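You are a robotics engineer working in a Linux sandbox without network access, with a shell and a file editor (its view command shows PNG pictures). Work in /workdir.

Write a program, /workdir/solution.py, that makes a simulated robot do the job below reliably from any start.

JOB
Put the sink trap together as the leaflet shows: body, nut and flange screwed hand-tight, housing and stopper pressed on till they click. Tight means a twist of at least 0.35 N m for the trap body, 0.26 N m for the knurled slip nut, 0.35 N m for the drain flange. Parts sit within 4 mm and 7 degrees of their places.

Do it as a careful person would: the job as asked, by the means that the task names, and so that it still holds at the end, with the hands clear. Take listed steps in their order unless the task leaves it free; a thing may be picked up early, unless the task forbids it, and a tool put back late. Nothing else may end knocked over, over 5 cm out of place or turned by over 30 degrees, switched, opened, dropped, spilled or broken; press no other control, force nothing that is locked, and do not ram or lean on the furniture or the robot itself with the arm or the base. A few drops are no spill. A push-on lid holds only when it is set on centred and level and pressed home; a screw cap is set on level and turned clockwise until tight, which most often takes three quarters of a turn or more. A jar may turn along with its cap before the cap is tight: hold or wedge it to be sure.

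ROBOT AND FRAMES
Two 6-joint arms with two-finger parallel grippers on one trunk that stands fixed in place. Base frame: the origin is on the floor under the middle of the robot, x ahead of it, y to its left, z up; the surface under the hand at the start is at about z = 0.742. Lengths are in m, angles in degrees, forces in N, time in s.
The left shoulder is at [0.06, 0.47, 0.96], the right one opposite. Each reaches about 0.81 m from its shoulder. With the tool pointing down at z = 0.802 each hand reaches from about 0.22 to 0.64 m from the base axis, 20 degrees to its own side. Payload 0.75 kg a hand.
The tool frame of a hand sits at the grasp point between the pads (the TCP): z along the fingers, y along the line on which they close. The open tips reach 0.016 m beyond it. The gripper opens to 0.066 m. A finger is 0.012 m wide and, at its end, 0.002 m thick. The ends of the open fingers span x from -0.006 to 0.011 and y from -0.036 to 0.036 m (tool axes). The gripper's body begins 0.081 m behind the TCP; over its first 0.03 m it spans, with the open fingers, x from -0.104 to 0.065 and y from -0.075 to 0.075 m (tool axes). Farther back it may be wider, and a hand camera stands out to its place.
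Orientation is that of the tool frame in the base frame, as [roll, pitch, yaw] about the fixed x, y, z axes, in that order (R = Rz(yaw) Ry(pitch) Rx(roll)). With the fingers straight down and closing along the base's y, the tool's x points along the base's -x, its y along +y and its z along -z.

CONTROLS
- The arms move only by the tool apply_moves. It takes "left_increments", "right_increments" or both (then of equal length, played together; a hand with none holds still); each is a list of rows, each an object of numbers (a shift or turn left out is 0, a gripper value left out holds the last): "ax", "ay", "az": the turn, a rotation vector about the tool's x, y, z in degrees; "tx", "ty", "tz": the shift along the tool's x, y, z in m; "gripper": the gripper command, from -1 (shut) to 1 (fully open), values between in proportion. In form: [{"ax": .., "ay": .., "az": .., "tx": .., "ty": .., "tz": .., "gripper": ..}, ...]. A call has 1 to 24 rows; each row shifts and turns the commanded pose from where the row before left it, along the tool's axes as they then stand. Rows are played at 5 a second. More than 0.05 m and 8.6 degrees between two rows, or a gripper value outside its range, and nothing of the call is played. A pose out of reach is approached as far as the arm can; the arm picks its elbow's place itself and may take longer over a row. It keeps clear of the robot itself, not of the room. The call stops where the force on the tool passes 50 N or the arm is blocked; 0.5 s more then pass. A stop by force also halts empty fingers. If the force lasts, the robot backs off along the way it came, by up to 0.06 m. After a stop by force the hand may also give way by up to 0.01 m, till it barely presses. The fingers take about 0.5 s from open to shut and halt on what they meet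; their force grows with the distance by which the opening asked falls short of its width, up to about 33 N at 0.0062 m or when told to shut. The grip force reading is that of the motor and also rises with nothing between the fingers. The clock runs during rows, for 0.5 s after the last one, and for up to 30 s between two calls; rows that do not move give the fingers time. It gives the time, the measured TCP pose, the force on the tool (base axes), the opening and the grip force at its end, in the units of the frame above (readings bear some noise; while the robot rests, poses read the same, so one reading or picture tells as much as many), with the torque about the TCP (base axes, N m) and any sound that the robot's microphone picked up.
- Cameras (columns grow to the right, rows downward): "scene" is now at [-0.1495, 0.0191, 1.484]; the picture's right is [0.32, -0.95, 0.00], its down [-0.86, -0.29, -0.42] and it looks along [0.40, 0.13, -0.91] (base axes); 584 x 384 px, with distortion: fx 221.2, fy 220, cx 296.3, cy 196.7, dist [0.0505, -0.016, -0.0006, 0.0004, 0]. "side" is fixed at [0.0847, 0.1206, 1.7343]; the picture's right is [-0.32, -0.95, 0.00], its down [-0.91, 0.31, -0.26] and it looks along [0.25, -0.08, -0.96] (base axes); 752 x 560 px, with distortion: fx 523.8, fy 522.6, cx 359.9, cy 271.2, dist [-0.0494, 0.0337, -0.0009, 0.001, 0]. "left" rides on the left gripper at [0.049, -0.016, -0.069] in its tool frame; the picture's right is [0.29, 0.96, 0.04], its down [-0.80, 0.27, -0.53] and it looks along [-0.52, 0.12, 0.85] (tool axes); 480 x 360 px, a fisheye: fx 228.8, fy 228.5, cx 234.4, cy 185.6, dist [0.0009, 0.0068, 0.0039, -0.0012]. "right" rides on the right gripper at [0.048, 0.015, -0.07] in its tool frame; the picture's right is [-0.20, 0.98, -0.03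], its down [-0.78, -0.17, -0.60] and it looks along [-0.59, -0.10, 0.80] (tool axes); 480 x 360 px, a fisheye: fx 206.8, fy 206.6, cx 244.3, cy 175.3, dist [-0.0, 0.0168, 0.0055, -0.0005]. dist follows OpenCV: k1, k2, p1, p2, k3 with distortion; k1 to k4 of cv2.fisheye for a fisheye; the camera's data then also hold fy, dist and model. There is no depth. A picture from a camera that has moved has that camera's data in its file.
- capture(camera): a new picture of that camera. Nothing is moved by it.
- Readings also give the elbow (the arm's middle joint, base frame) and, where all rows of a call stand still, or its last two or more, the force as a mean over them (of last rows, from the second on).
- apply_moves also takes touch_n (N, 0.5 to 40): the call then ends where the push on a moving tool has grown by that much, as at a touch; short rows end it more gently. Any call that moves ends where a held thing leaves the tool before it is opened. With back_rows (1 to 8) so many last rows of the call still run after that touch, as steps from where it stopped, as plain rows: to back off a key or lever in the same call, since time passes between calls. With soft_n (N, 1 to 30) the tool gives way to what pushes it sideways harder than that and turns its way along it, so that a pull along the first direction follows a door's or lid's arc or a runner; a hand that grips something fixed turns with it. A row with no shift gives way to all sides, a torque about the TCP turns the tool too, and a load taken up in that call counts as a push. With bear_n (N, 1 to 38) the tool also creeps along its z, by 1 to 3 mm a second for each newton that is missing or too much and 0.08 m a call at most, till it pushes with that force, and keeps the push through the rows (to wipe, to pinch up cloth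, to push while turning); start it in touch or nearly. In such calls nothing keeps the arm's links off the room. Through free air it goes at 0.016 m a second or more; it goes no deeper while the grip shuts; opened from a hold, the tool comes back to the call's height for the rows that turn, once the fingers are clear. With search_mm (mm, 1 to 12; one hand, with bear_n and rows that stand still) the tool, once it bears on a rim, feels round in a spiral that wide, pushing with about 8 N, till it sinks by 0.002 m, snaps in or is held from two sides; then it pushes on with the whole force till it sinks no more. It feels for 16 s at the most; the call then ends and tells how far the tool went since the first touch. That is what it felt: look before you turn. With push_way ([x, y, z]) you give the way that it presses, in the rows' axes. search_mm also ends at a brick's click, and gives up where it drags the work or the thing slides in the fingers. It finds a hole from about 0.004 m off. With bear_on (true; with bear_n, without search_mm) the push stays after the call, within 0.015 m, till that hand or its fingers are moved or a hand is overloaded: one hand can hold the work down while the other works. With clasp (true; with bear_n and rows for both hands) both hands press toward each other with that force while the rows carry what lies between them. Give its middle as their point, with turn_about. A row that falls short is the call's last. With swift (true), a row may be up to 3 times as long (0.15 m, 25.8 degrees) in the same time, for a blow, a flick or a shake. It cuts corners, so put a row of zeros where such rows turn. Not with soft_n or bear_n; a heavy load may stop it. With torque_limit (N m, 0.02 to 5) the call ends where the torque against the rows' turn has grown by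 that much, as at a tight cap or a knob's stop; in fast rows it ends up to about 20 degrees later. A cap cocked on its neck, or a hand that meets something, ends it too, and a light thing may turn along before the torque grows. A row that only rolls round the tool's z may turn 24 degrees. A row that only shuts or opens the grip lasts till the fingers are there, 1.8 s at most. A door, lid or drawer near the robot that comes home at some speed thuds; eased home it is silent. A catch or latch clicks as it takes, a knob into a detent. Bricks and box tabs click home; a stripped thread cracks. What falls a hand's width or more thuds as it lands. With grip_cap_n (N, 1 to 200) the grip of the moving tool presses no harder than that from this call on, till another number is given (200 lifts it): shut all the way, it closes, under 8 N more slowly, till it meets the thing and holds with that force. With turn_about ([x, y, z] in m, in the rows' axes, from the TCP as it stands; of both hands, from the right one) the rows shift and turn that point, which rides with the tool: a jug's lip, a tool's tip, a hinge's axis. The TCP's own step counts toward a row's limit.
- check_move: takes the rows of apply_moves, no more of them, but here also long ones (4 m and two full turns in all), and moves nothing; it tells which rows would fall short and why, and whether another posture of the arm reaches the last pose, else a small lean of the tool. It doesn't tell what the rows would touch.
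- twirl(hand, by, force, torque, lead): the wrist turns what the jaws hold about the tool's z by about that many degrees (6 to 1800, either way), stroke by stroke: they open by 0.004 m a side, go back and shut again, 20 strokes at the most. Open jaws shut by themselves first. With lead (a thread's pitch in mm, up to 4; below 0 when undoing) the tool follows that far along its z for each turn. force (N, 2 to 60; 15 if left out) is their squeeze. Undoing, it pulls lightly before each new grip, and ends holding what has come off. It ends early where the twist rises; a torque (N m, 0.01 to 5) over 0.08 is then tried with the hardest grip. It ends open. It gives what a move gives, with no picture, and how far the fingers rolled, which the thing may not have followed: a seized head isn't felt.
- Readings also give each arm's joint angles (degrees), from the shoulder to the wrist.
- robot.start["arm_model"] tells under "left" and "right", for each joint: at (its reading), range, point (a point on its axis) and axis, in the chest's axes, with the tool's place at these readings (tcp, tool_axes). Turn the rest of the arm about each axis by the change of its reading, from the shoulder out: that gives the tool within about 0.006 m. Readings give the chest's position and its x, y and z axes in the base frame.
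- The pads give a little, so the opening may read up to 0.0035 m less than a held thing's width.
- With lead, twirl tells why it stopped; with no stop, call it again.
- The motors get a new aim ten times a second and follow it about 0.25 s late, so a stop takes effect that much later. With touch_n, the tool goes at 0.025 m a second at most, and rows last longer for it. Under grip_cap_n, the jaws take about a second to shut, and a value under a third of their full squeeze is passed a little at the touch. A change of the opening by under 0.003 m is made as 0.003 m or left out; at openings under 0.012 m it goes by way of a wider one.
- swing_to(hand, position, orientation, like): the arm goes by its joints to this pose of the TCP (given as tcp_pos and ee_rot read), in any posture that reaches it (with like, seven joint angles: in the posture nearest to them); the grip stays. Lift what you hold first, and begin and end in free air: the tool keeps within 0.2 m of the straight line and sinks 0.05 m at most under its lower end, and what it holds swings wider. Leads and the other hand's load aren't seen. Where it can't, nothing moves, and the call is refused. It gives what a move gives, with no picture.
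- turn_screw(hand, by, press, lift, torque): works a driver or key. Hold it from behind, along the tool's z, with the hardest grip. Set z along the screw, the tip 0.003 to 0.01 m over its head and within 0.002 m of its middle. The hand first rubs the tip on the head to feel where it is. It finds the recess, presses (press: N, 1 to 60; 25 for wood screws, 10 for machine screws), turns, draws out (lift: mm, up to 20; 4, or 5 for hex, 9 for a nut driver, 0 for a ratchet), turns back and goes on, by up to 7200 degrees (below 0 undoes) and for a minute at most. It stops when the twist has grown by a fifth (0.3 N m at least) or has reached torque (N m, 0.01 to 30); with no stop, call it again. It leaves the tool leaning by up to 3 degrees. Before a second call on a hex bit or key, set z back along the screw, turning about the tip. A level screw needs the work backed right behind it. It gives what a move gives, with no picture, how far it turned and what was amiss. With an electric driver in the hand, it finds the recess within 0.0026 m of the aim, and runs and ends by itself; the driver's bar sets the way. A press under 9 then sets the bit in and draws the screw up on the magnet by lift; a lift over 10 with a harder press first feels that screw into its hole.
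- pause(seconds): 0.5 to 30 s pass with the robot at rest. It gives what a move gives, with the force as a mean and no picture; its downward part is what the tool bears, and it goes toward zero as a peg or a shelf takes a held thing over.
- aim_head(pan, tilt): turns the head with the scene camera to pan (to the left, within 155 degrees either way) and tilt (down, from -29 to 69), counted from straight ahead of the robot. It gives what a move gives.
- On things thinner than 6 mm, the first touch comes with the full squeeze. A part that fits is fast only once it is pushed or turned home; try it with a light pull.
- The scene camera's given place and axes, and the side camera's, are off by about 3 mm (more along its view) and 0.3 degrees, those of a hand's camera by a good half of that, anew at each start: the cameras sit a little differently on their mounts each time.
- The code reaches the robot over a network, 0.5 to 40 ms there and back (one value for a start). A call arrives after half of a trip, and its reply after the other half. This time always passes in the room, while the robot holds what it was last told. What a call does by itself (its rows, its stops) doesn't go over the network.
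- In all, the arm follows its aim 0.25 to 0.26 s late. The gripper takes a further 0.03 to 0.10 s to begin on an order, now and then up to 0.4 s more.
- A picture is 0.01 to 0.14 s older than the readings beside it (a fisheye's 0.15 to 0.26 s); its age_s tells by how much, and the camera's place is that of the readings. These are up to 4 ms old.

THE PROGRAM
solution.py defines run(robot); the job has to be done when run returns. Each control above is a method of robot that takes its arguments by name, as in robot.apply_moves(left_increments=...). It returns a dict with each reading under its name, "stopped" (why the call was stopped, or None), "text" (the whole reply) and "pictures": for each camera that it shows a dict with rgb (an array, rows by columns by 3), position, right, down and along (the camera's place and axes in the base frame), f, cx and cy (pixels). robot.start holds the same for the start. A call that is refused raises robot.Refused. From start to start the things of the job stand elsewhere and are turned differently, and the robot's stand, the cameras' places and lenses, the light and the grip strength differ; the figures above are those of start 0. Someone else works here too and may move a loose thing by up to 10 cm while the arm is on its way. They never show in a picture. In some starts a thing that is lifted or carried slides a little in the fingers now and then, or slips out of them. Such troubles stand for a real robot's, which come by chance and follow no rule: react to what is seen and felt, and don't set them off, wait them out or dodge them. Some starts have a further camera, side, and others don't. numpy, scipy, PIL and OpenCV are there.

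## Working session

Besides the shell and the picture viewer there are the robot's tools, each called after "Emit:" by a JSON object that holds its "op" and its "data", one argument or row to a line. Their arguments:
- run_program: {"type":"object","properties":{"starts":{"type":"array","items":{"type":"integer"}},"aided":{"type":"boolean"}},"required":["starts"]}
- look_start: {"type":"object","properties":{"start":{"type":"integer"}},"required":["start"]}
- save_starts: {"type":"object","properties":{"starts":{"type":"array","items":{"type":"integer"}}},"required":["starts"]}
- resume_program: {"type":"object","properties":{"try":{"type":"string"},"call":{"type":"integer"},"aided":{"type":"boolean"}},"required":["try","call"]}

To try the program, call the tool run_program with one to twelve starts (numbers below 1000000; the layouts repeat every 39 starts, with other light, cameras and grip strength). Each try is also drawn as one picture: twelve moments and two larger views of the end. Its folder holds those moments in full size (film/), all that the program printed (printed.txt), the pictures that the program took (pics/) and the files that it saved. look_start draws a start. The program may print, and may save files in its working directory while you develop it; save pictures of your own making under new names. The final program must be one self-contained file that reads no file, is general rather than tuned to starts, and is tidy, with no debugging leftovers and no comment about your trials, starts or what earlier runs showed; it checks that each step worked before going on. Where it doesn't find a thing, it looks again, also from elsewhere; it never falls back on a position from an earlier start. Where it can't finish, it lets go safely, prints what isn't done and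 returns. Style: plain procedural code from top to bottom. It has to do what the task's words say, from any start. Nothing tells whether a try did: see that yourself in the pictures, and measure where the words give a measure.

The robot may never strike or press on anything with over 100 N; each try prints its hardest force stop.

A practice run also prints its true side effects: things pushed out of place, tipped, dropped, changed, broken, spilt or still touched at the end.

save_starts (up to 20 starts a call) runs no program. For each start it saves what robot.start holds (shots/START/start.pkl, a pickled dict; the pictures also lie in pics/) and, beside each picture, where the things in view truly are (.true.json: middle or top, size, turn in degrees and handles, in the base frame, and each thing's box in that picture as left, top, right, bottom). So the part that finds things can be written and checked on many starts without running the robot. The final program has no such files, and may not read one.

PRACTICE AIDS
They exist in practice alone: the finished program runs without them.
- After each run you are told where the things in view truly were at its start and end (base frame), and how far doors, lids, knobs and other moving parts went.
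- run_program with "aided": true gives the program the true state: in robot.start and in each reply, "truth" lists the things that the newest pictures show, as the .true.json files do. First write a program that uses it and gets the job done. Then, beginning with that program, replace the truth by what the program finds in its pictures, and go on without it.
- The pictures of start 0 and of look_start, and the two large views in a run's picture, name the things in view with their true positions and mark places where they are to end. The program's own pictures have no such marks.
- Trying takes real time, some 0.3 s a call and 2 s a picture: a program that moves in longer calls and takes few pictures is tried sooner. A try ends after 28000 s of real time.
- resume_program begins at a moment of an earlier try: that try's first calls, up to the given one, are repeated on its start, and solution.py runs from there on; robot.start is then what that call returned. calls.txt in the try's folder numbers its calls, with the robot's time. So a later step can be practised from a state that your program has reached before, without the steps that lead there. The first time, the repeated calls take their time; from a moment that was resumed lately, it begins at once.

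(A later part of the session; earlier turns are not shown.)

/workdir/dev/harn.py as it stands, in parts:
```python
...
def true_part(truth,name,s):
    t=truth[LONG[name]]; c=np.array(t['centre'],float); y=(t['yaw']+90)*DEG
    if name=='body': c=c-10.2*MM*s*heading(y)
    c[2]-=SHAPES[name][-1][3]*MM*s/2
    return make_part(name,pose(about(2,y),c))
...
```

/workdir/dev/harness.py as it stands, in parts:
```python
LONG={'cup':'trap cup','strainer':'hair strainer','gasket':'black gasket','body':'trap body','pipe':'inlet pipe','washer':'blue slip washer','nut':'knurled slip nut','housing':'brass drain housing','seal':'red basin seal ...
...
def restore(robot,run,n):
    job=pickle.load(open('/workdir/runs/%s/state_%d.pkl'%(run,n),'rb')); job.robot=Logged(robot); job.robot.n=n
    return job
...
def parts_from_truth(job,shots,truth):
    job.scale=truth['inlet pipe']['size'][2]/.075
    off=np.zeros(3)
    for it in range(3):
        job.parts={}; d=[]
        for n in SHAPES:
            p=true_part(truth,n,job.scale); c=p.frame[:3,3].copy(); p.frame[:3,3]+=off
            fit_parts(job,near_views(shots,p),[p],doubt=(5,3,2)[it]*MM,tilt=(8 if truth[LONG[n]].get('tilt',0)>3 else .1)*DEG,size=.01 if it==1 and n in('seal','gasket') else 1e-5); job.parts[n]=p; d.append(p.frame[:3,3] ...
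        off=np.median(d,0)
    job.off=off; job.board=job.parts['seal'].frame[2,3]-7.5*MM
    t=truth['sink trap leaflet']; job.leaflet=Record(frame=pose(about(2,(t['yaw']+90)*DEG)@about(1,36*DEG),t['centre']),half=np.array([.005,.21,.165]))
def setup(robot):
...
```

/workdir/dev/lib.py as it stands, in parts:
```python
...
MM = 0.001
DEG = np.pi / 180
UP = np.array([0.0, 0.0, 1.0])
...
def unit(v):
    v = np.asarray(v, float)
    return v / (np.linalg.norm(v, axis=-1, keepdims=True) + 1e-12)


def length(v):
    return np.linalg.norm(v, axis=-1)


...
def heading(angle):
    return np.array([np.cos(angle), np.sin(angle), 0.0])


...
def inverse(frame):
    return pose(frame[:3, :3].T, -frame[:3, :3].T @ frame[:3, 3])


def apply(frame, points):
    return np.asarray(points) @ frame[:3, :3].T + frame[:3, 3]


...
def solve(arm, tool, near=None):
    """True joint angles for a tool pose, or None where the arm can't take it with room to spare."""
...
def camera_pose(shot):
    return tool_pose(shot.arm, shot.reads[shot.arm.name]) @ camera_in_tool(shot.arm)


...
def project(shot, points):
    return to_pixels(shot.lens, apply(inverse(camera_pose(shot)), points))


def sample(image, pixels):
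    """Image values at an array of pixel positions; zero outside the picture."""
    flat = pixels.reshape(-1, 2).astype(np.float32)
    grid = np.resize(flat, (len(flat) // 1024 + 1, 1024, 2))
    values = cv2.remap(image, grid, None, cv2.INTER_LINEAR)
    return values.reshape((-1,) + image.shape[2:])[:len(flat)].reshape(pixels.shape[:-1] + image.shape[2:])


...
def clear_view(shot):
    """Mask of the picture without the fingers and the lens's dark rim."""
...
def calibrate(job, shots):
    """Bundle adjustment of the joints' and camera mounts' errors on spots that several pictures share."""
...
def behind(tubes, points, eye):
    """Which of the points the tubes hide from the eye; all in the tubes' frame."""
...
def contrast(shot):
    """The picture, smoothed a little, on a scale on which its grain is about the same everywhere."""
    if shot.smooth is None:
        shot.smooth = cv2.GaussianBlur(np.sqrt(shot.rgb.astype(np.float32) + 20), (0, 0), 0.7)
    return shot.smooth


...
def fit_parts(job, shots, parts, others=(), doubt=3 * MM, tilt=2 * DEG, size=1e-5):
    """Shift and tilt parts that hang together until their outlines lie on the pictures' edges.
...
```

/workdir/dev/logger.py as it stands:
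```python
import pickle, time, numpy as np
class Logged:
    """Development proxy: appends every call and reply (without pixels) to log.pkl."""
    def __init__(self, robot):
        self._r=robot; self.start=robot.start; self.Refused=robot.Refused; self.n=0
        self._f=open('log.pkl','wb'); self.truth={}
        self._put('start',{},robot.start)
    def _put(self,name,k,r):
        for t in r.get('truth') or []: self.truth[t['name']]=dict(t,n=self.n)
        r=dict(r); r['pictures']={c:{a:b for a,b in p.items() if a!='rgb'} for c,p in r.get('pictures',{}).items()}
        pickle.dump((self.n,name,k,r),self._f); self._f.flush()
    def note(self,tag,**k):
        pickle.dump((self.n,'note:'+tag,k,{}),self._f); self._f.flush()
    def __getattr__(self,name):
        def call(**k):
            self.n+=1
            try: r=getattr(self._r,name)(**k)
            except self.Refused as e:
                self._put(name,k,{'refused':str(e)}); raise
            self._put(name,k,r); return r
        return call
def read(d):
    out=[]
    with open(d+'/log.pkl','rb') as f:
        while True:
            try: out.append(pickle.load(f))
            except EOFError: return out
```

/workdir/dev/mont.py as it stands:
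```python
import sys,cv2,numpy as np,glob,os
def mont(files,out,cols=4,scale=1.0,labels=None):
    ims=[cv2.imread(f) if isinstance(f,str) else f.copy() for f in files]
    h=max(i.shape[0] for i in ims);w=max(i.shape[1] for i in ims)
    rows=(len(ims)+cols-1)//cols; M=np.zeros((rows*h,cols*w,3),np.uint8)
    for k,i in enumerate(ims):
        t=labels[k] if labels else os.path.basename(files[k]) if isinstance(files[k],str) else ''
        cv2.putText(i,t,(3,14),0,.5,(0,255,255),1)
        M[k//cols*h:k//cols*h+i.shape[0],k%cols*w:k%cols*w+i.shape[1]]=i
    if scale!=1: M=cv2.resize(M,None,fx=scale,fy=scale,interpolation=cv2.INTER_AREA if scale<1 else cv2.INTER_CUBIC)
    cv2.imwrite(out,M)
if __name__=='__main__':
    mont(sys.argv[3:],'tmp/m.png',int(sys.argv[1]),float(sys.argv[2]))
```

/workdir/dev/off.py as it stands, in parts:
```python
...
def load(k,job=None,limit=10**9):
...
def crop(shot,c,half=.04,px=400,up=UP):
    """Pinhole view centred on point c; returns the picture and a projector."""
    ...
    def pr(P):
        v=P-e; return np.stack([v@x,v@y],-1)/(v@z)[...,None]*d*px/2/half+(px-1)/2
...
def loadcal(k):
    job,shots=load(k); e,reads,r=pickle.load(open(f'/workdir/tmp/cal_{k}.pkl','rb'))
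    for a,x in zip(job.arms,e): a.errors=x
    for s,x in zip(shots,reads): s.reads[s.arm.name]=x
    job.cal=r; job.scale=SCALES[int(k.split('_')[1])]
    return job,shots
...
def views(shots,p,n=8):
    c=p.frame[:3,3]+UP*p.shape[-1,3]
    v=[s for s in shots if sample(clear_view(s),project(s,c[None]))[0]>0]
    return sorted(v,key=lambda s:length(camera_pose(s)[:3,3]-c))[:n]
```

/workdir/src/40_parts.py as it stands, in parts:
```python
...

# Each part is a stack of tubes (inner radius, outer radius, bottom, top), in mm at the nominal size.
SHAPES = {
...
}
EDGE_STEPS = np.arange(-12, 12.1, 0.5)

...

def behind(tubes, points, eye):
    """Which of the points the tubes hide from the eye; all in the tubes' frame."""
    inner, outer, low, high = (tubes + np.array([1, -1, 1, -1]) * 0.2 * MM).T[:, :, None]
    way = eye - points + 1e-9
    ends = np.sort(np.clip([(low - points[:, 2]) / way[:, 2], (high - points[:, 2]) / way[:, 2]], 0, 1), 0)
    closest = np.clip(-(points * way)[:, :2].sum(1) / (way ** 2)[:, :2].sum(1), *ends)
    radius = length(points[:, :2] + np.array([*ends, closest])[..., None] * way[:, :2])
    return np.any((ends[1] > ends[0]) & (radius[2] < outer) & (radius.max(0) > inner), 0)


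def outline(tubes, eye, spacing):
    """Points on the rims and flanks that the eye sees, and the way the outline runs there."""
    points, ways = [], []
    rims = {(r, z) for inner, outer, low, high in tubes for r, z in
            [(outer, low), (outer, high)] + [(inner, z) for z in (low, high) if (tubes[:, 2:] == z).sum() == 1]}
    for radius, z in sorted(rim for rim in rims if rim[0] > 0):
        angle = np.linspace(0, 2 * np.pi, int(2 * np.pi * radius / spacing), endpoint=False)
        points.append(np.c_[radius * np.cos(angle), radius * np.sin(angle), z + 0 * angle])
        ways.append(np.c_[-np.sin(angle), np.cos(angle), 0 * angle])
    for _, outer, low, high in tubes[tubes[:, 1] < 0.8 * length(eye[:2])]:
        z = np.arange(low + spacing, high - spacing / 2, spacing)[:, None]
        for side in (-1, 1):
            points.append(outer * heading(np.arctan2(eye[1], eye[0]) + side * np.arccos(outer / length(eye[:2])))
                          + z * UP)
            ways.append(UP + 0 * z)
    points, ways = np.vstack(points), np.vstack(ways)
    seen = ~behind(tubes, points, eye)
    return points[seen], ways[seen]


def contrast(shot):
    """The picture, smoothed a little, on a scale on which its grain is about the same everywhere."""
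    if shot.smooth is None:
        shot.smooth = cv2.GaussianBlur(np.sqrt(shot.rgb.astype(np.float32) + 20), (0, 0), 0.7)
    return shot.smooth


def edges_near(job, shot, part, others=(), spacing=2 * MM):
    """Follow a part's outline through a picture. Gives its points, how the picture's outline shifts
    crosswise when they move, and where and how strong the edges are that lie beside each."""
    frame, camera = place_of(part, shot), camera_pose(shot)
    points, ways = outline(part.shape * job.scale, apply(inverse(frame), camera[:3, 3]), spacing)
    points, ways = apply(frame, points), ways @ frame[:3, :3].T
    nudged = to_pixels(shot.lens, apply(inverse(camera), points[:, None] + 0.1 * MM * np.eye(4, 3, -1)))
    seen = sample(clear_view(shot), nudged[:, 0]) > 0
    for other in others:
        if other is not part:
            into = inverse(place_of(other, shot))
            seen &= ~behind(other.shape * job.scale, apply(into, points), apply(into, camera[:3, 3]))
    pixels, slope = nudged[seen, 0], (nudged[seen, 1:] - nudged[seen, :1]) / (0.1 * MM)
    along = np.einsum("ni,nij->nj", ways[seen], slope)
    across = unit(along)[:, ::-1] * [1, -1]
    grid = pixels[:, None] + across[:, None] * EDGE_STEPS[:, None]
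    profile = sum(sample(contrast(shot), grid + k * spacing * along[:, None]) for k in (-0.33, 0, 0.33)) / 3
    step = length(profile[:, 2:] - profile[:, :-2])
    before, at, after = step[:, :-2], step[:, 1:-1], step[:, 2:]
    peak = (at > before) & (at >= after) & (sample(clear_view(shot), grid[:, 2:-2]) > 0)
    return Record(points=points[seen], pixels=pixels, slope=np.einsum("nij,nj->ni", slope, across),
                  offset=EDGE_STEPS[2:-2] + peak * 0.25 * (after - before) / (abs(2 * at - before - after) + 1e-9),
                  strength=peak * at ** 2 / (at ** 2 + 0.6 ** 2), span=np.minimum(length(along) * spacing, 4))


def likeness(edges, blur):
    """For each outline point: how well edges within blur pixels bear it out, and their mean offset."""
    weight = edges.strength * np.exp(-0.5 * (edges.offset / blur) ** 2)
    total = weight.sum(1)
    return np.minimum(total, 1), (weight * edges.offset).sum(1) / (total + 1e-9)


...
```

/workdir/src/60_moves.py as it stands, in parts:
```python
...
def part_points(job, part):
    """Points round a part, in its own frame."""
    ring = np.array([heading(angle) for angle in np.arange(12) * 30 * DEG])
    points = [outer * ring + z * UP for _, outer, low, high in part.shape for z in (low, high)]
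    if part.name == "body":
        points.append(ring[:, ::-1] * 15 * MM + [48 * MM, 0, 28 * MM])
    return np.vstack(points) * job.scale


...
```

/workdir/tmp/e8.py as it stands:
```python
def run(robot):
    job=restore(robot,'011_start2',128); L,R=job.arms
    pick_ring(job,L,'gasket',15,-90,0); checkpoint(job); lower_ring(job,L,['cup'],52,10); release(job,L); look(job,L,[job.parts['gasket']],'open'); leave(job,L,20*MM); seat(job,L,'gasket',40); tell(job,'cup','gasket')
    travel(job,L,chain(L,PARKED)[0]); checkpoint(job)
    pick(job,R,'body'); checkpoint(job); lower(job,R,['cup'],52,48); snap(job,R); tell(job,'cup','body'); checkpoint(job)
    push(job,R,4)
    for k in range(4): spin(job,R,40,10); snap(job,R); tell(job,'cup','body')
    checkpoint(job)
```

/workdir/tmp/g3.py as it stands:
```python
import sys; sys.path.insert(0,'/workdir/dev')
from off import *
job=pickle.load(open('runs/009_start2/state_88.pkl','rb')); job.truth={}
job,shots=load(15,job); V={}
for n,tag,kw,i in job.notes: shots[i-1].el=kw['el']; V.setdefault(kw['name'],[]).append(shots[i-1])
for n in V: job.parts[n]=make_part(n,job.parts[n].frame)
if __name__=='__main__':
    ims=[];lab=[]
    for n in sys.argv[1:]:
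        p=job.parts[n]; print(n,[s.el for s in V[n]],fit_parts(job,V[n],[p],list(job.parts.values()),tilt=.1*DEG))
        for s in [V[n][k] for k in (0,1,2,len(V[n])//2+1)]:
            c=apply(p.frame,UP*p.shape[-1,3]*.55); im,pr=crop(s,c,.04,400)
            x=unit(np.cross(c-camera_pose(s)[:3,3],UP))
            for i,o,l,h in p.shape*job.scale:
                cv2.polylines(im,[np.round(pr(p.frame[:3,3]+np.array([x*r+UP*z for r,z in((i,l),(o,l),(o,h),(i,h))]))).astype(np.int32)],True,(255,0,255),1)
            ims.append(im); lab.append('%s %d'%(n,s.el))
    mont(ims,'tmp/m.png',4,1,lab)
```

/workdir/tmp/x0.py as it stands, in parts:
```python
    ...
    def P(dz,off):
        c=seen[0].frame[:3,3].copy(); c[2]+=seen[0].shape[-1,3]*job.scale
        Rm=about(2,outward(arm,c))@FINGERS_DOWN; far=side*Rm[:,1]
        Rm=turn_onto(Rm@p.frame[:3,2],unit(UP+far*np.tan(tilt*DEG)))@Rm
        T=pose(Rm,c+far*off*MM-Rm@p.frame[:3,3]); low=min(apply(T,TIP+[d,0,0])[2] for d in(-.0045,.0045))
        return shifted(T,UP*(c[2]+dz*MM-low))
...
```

View /workdir/tmp/m.png

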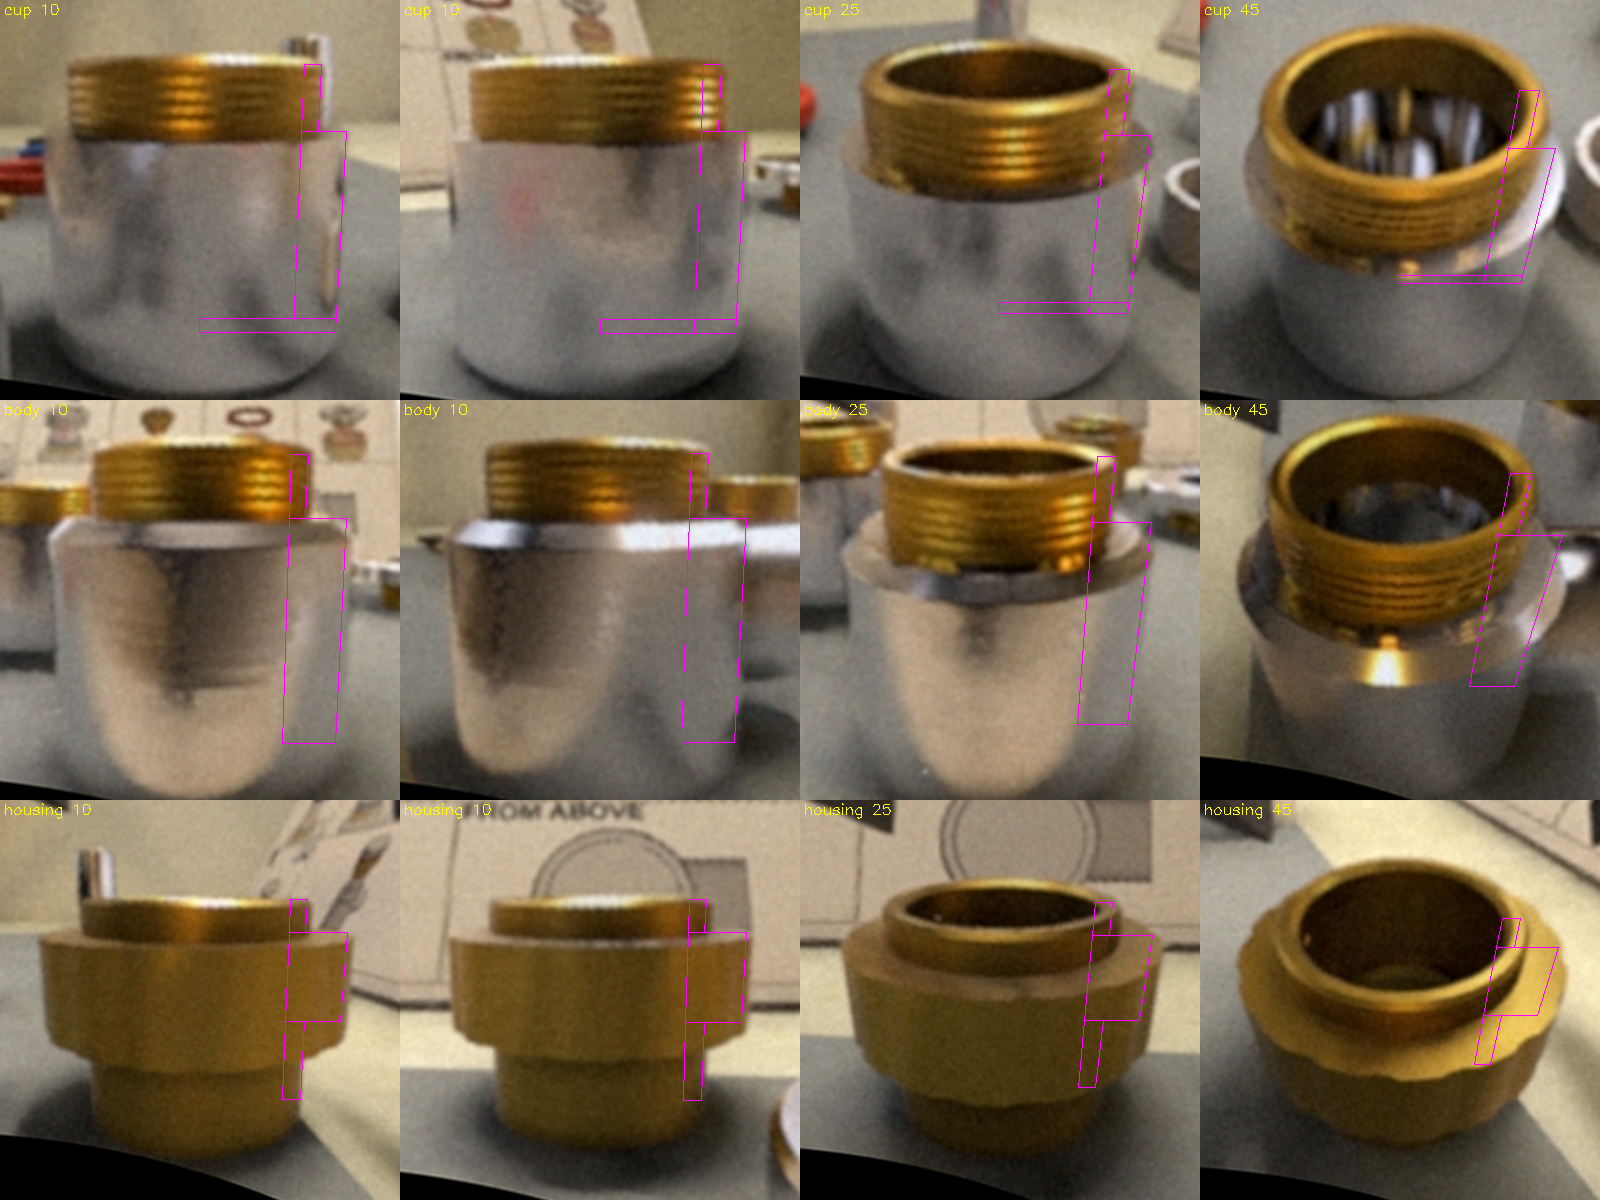

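```bash
cd /workdir && python3 tmp/g3.py nut flange stopper; cat > tmp/g4.py <<'E'
import sys; sys.path.insert(0,'/workdir/tmp')
from g3 import *
from scipy.ndimage import maximum_filter
def rzmap(job,p,shots):
    r=np.arange(4,32,.2); z=np.arange(-3,p.shape[-1,3]/MM+3,.2); a=np.arange(72)*5*DEG
    Rr,Z,A=np.meshgrid(r,z,a); P=np.stack([Rr*np.cos(A),Rr*np.sin(A),Z],-1)*MM*job.scale
    tot=0;cnt=0
    tubes=(p.shape+np.array([1,-1,0,-1])*1.2*MM)*job.scale
    if p.name=='body': tubes[0,3]-=3*MM
    for s in shots:
        uv=project(s,apply(p.frame,P)); t=np.roll(uv,1,2)-np.roll(uv,-1,2); n=unit(t)[...,::-1]*[1,-1]; im=contrast(s)
        v=[sample(im,uv+n*k) for k in(-1.5,-.5,.5,1.5)]; g=[length(v[k+1]-v[k]) for k in range(3)]
        e=np.maximum(g[1]-np.maximum(g[0],g[2]),0)/(g[1]+.4)
        w=(sample(clear_view(s),uv)>0)*~behind(tubes,P.reshape(-1,3),apply(inverse(p.frame),camera_pose(s)[:3,3])).reshape(A.shape)*length(t)/Rr
        tot=tot+(e*w).sum(2); cnt=cnt+w.sum(2)
    return r,z,tot/(cnt+.15*cnt.max())
ims=[]
for n in V:
    p=job.parts[n]; fit_parts(job,V[n],[p],list(job.parts.values()),tilt=.1*DEG)
    r,z,M=rzmap(job,p,V[n]); M=cv2.GaussianBlur(M,(0,0),.8); pk=np.argwhere((M==maximum_filter(M,7))&(M>.035))
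    print(n,'foot %.1f'%((p.frame[2,3]-job.board)/MM),' '.join('(%.1f,%.1f:%.0f)'%(r[j],z[i],M[i,j]*1000) for i,j in sorted(pk,key=lambda x:-M[x[0],x[1]])[:9]))
    ims.append(cv2.resize(cv2.applyColorMap(np.clip(M[::-1]*2000,0,255).astype('u1'),cv2.COLORMAP_INFERNO),None,fx=1.8,fy=1.8))
mont(ims,'tmp/m2.png',6,1,list(V))
E
python3 tmp/g4.py
```

```text
nut [25, 45] 0.358378570959429
cup foot -0.7 (21.2,45.8:51) (21.2,43.8:46) (23.0,45.6:46) (21.2,44.8:44) (21.2,46.8:44) (23.0,46.6:43) (22.8,44.4:42) (23.0,47.6:41) (22.8,43.4:41)
body foot -0.9 (19.2,51.8:51) (19.2,50.8:51) (19.2,48.8:50) (19.2,47.8:50) (18.4,47.6:50) (19.0,49.8:47) (20.2,48.8:44) (20.4,50.0:42) (21.0,52.6:42)
nut foot -1.8 (16.8,18.2:70) (24.2,18.0:51) (15.8,15.4:44) (13.0,16.4:37)
housing foot -1.3 
flange foot -1.8 (15.0,7.4:74) (14.6,6.2:54) (18.0,5.2:51) (16.0,3.6:48) (15.0,4.2:45) (19.2,7.4:44) (14.8,9.4:44) (18.8,8.4:43) (20.0,6.6:41)Traceback (most recent call last):
  File "/workdir/tmp/g3.py", line 11, in <module>
    for s in [V[n][k] for k in (0,1,2,len(V[n])//2+1)]:
              ~~~~^^^
IndexError: list index out of range
```

View /workdir/tmp/m.png

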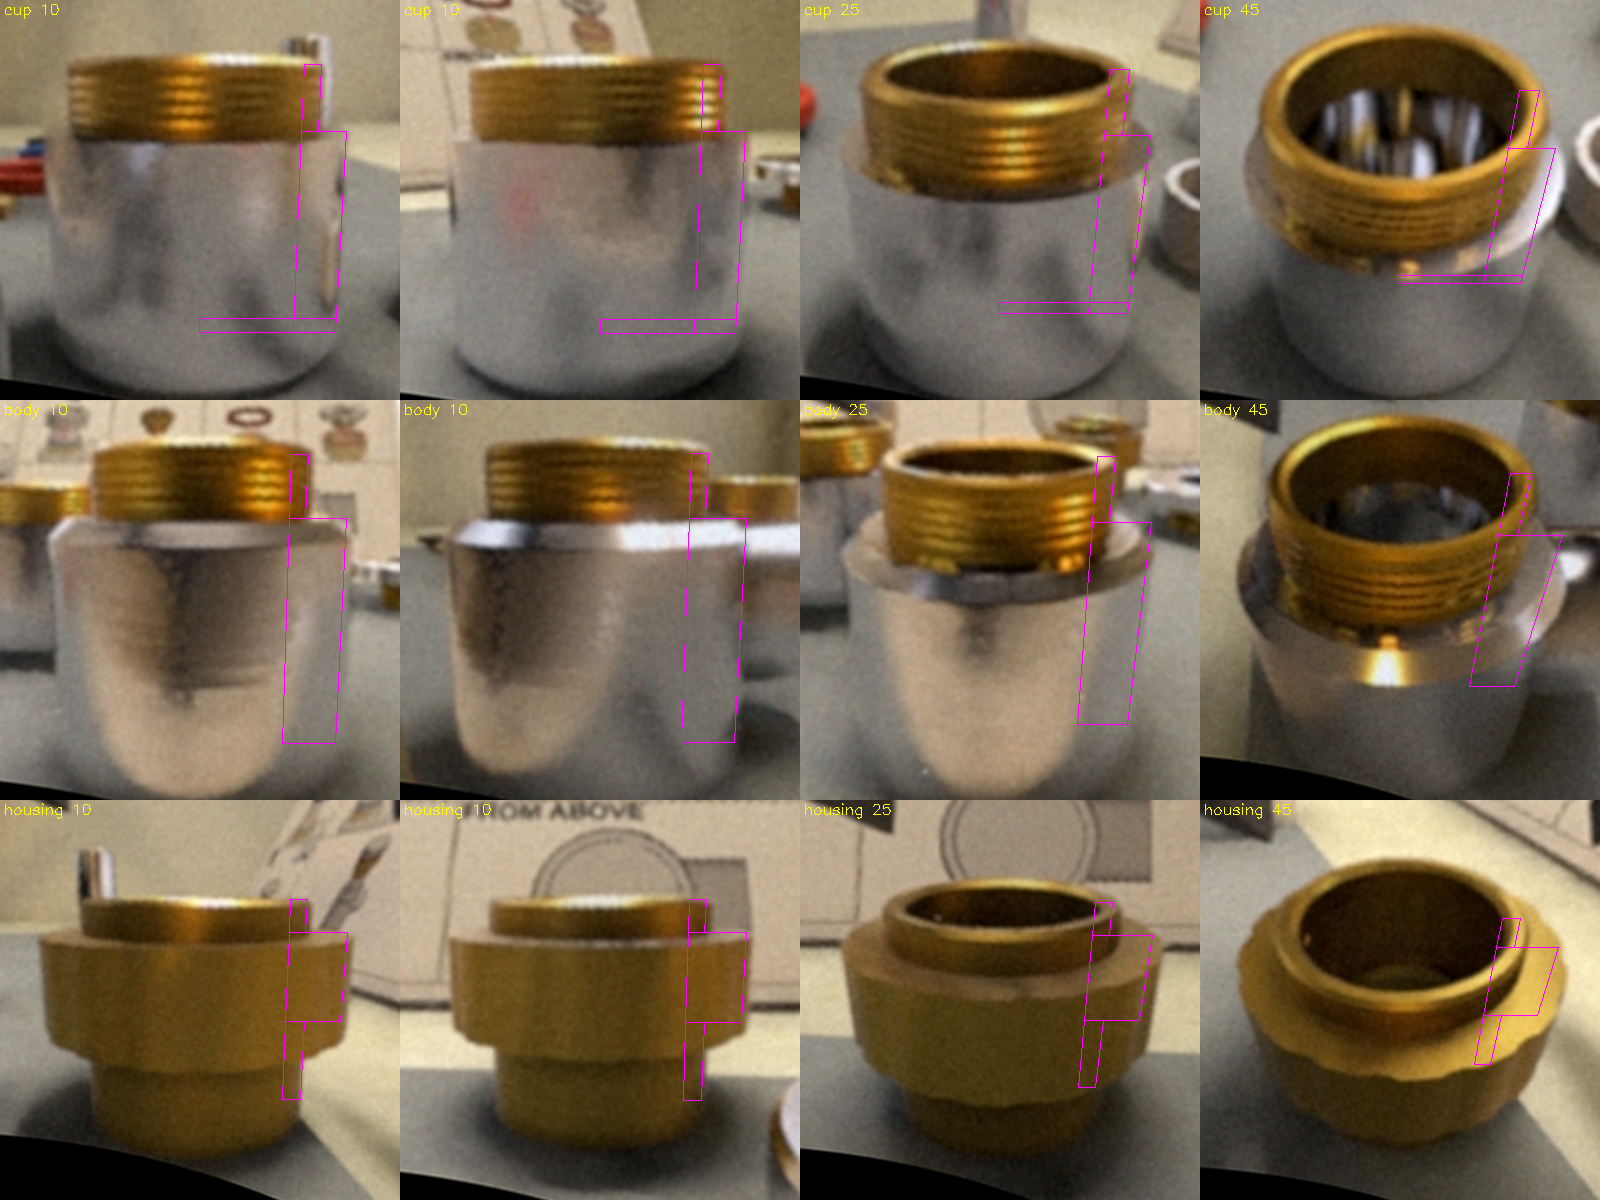

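View /workdir/tmp/m2.png

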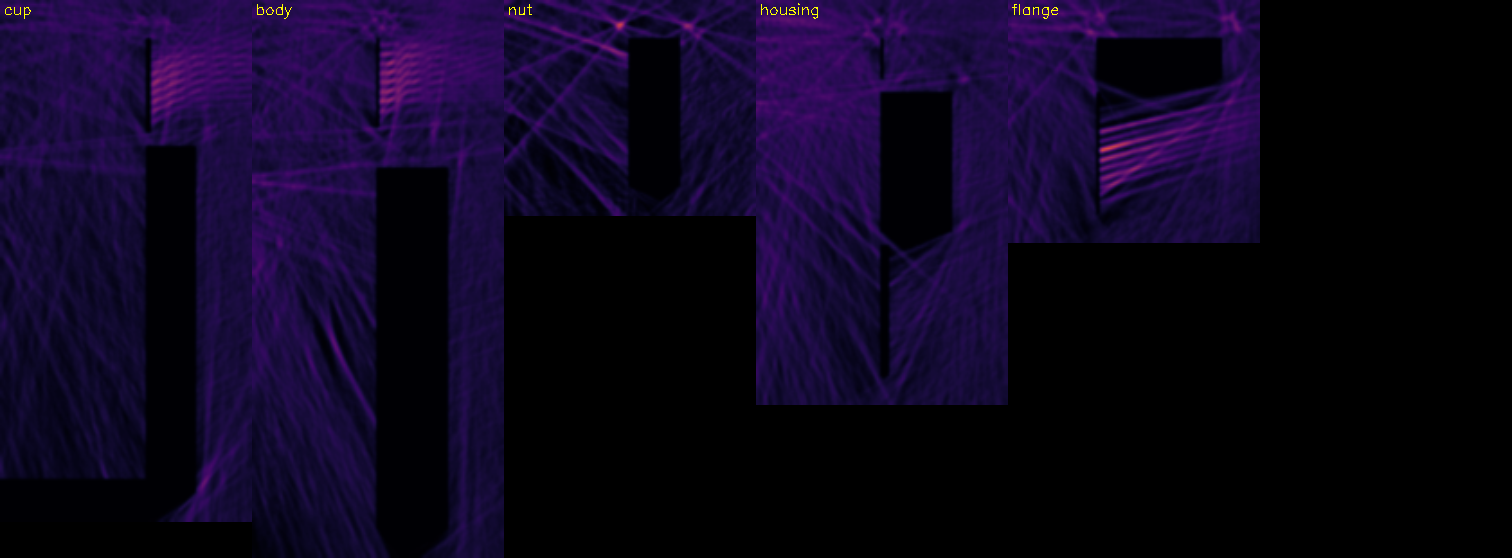

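```bash
cd /workdir && sed -i 's/for s in \[V\[n\]\[k\] for k in (0,1,2,len(V\[n\])\/\/2+1)\]:/for s in V[n][:6]:/' tmp/g3.py && python3 tmp/g3.py nut flange; cat > tmp/g5.py <<'E'
import sys; sys.path.insert(0,'/workdir/dev')
from off import *
job,shots=load(7); calibrate(job,shots[::2][:40]); job.scale=.948
off=np.array([-3.5,1,-1.5])*MM; ims=[]
for n in('stopper',):
    p=true_part(job.truth,n,job.scale); p.frame[:3,3]+=off; v=views(shots,p,12); fit_parts(job,v,[p],tilt=.1*DEG)
    v.sort(key=lambda s:unit(camera_pose(s)[:3,3]-p.frame[:3,3])[2])
    for s in v[:4]:
        c=apply(p.frame,UP*p.shape[-1,3]*.55); im,pr=crop(s,c,.035,400)
        x=unit(np.cross(c-camera_pose(s)[:3,3],UP))
        for i,o,l,h in p.shape*job.scale:
            cv2.polylines(im,[np.round(pr(p.frame[:3,3]+np.array([x*r+UP*z for r,z in((i,l),(o,l),(o,h),(i,h))]))).astype(np.int32)],True,(255,0,255),1)
        ims.append(im)
cv2.imwrite('tmp/m.png',np.vstack([cv2.imread('tmp/m.png'),np.hstack(ims)]))
E
python3 tmp/g5.py
```

```text
nut [25, 45] 0.358378570959429
flange [10, 10, 25, 25, 45, 45, 65, 65] 0.32872659845834035
```

View /workdir/tmp/m.png

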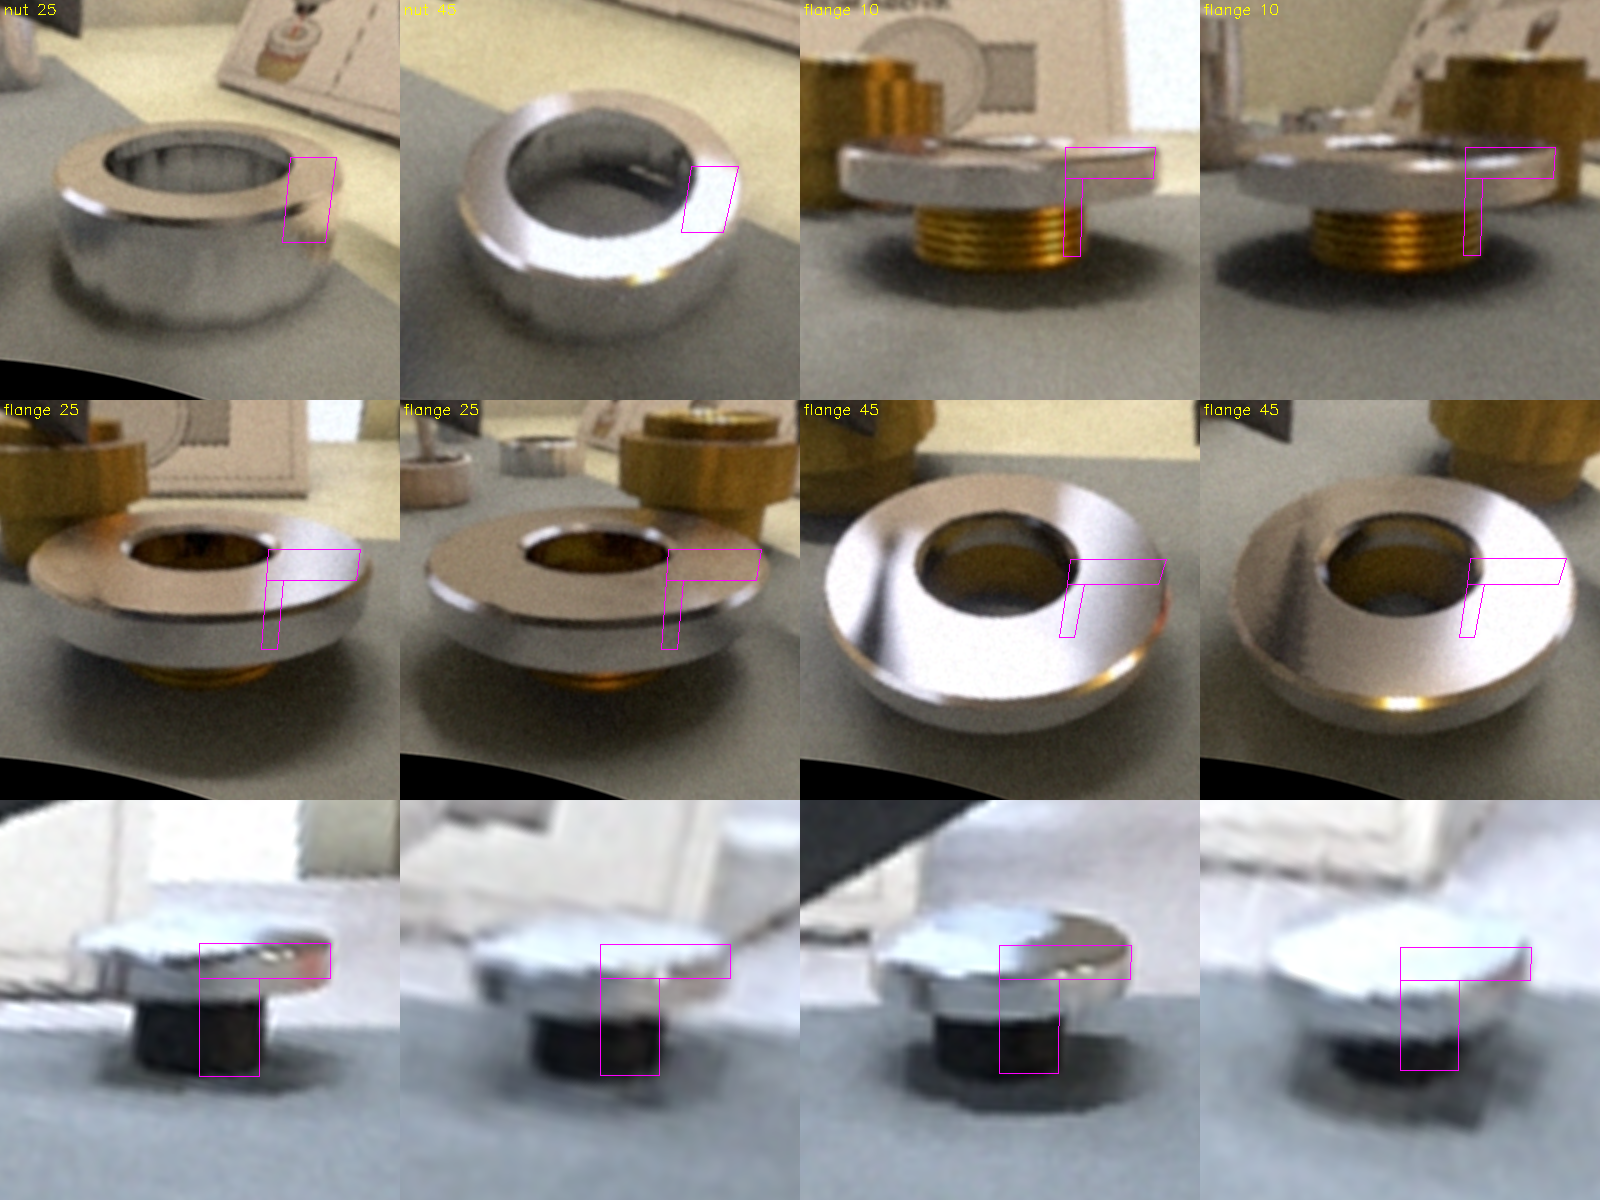

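```bash
cd /workdir && python3 - <<'E'
s=open('src/40_parts.py').read()
a=s.index('# Each part is a stack'); b=s.index('EDGE_STEPS =')
s=s[:a]+'''# Each part is a stack of tubes, in mm at the nominal size:
# inner radius, outer radius, bottom, top, and the bevels of the top's inner and outer edge.
SHAPES = {
    "cup": [(18.8, 27, 1, 40, 0, 0), (18.8, 22.5, 40, 52, 0.7, 0.8)],
    "strainer": [(14, 17.2, 0, 17.5, 0, 0), (0, 2.5, 17.5, 41.5, 0, 0), (0, 6.3, 41.5, 56, 0, 0.8)],
    "gasket": [(23.2, 27, 0, 3, 0, 0)],
    "body": [(16.5, 27, 0, 44, 0, 3.7), (16.5, 20, 44, 56, 0.7, 0.8)],
    "pipe": [(13, 16, 0, 75, 0.6, 0.6)],
    "washer": [(16.7, 19.5, 0, 6, 0, 0)],
    "nut": [(16.8, 24.8, 0, 18, 0, 1.2)],
    "housing": [(16.4, 20, 0, 16, 0, 0), (16.4, 26.7, 16, 33, 0, 0), (16.4, 19.7, 33, 39, 0.7, 0.7)],
    "seal": [(20.5, 27, 0, 7, 0, 0)],
    "flange": [(12.5, 16, 0, 13.5, 0, 0), (12.5, 29, 13.5, 21, 1, 1)],
    "stopper": [(0, 12, 0, 17, 0, 0), (0, 24, 17, 24, 0, 0)],
}
RINGS = ("gasket", "washer", "seal")
'''+s[b:]
a=s.index('def behind('); b=s.index('def contrast(')
s=s[:a]+'''def behind(tubes, points, eye):
    """Which of the points the tubes hide from the eye; all in the tubes' frame."""
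    solids = np.vstack([tubes[:, :4] - tubes[:, 5:] * [0, 0, 0, 1], tubes[:, :4] + tubes[:, [4, 5, 5, 5]] * [1, -1, 0, 0]])
    inner, outer, low, high = (solids + np.array([1, -1, 1, -1]) * 0.15 * MM).T[:, :, None]
    way = eye - points + 1e-9
    ends = np.sort(np.clip([(low - points[:, 2]) / way[:, 2], (high - points[:, 2]) / way[:, 2]], 0, 1), 0)
    closest = np.clip(-(points * way)[:, :2].sum(1) / (way ** 2)[:, :2].sum(1), *ends)
    radius = length(points[:, :2] + np.array([*ends, closest])[..., None] * way[:, :2])
    return np.any((ends[1] > ends[0]) & (radius[2] < outer) & (radius.max(0) > inner), 0)


def rims(part):
    """Radius and height of the circular edges that show on a part, at the nominal size."""
    inner, _, low, high, bevel, _ = part.shape[-1]
    found = {(inner + bevel, high), (inner, low if part.name in RINGS else high - bevel)} if inner else set()
    for _, outer, low, high, _, bevel in part.shape:
        found |= {(outer, low), (outer, high - bevel), (outer - bevel, high)}
    return np.array(sorted(found))


def outline(job, part, eye, spacing):
    """Points on the rims and flanks that the eye sees, and the way the outline runs there."""
    tubes, points, ways = part.shape * job.scale, [], []
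    for radius, z in rims(part) * job.scale:
        angle = np.linspace(0, 2 * np.pi, int(2 * np.pi * radius / spacing), endpoint=False)
        points.append(np.c_[radius * np.cos(angle), radius * np.sin(angle), z + 0 * angle])
        ways.append(np.c_[-np.sin(angle), np.cos(angle), 0 * angle])
    for _, outer, low, high, _, bevel in tubes[tubes[:, 1] < 0.7 * length(eye[:2])]:
        z = np.arange(low + spacing / 2, high - bevel, spacing)[:, None]
        for side in (-1, 1):
            points.append(outer * heading(np.arctan2(eye[1], eye[0]) + side * np.arccos(outer / length(eye[:2])))
                          + z * UP)
            ways.append(UP + 0 * z)
    points, ways = np.vstack(points), np.vstack(ways)
    seen = ~behind(tubes, points, eye)
    return points[seen], ways[seen]


'''+s[b:]
s=s.replace("outline(part.shape * job.scale, apply","outline(job, part, apply")
open('src/40_parts.py','w').write(s)
s=open('src/60_moves.py').read()
s=s.replace("low, high in part.shape","low, high in part.shape[:, :4]")
open('src/60_moves.py','w').write(s)
E
sed -i 's/for i,o,l,h in p.shape/for i,o,l,h in p.shape[:,:4]/' tmp/x0.py tmp/g3.py
sed -i "s/    job=pickle.load(open('\/workdir\/runs\/%s\/state_%d.pkl'%(run,n),'rb')); job.robot=Logged(robot); job.robot.n=n/&\n    for p in job.parts.values(): p.shape=np.array(SHAPES[p.name])*MM/" dev/harness.py
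./build.sh tmp/x0.py tmp/e8.py
cat > tmp/g6.py <<'E'
import sys; sys.path.insert(0,'/workdir/tmp')
from g3 import *
sets={n:[] for n in SHAPES}
for n in V:
    if len(V[n])>3: sets[n].append((job,job.parts[n],V[n],'close'))
for k in '8_0 8_2 8_3 8_5 8_8 8_15'.split():
    j,sh=loadcal(k); s0=j.scale; j.truth.setdefault('sink trap leaflet',dict(yaw=0,centre=[9,9,9])); parts_from_truth(j,sh,j.truth); print(k,s0,j.scale); 
    for n in SHAPES:
        if j.truth[LONG[n]]['tilt']<2: sets[n].append((j,j.parts[n],views(sh,j.parts[n],6),'far'))
for n in SHAPES:
    print(n); out={}
    for j,p,v,kind in sets[n]:
        fit_parts(j,v,[p],tilt=.1*DEG); F=p.frame.copy()
        for s in v:
            p.frame=F.copy(); fit_parts(j,[s],[p],doubt=.16*MM,tilt=.01*DEG)
            e=edges_near(j,s,p,list(j.parts.values()),1*MM); loc=apply(inverse(p.frame),e.points)/j.scale; rad=unit(loc*[1,1,0])@p.frame[:3,:3].T
            w,o=likeness(e,1.0); hit,_=likeness(e,.6)
            for r,z in rims(p):
                m=(abs(length(loc[:,:2])-r)<1e-5)&(abs(loc[:,2]-z)<1e-5)
                out.setdefault((r,z),{}).setdefault(kind,[]).append(np.c_[(e.slope*rad).sum(1)*MM,e.slope[:,2]*MM,o,w,hit][m])
    for (r,z),d in out.items():
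        t='   r %5.1f z %5.1f '%(r/MM,z/MM)
        for kind,x in d.items():
            x=np.vstack(x)
            if len(x): A=x[:,:2]; t+='| %s n %4d hit %.2f d %s '%(kind,len(x),x[:,4].mean(),np.linalg.solve((A.T*x[:,3])@A+np.eye(2)*3,A.T@(x[:,3]*x[:,2])))
        print(t)
E
python3 tmp/g6.py
```

```text
8_0 0.93 0.9291358374237977
8_2 1.056 1.0557937685389167
8_3 0.948 0.945546708360798
8_5 0.962 0.9638619257124675
8_8 1.079 1.083274753809251
8_15 1.072 1.0716677961657082
cupTraceback (most recent call last):
  File "/workdir/tmp/g6.py", line 16, in <module>
    e=edges_near(j,s,p,list(j.parts.values()),1*MM); loc=apply(inverse(p.frame),e.points)/j.scale; rad=unit(loc*[1,1,0])@p.frame[:3,:3].T
  File "/workdir/dev/lib.py", line 575, in edges_near
    seen &= ~behind(other.shape * job.scale, apply(into, points), apply(into, camera[:3, 3]))
             ~~~~~~^^^^^^^^^^^^^^^^^^^^^^^^^^^^^^^^^^^^^^^^^^^^^^^^^^^^^^^^^^^^^^^^^^^^^^^^^^
  File "/workdir/dev/lib.py", line 521, in behind
    solids = np.vstack([tubes[:, :4] - tubes[:, 5:] * [0, 0, 0, 1], tubes[:, :4] + tubes[:, [4, 5, 5, 5]] * [1, -1, 0, 0]])
                                       ~~~~~~~~~~~~~^~~~~~~~~~~~~~
ValueError: operands could not be broadcast together with shapes (2,0) (4,) 
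```

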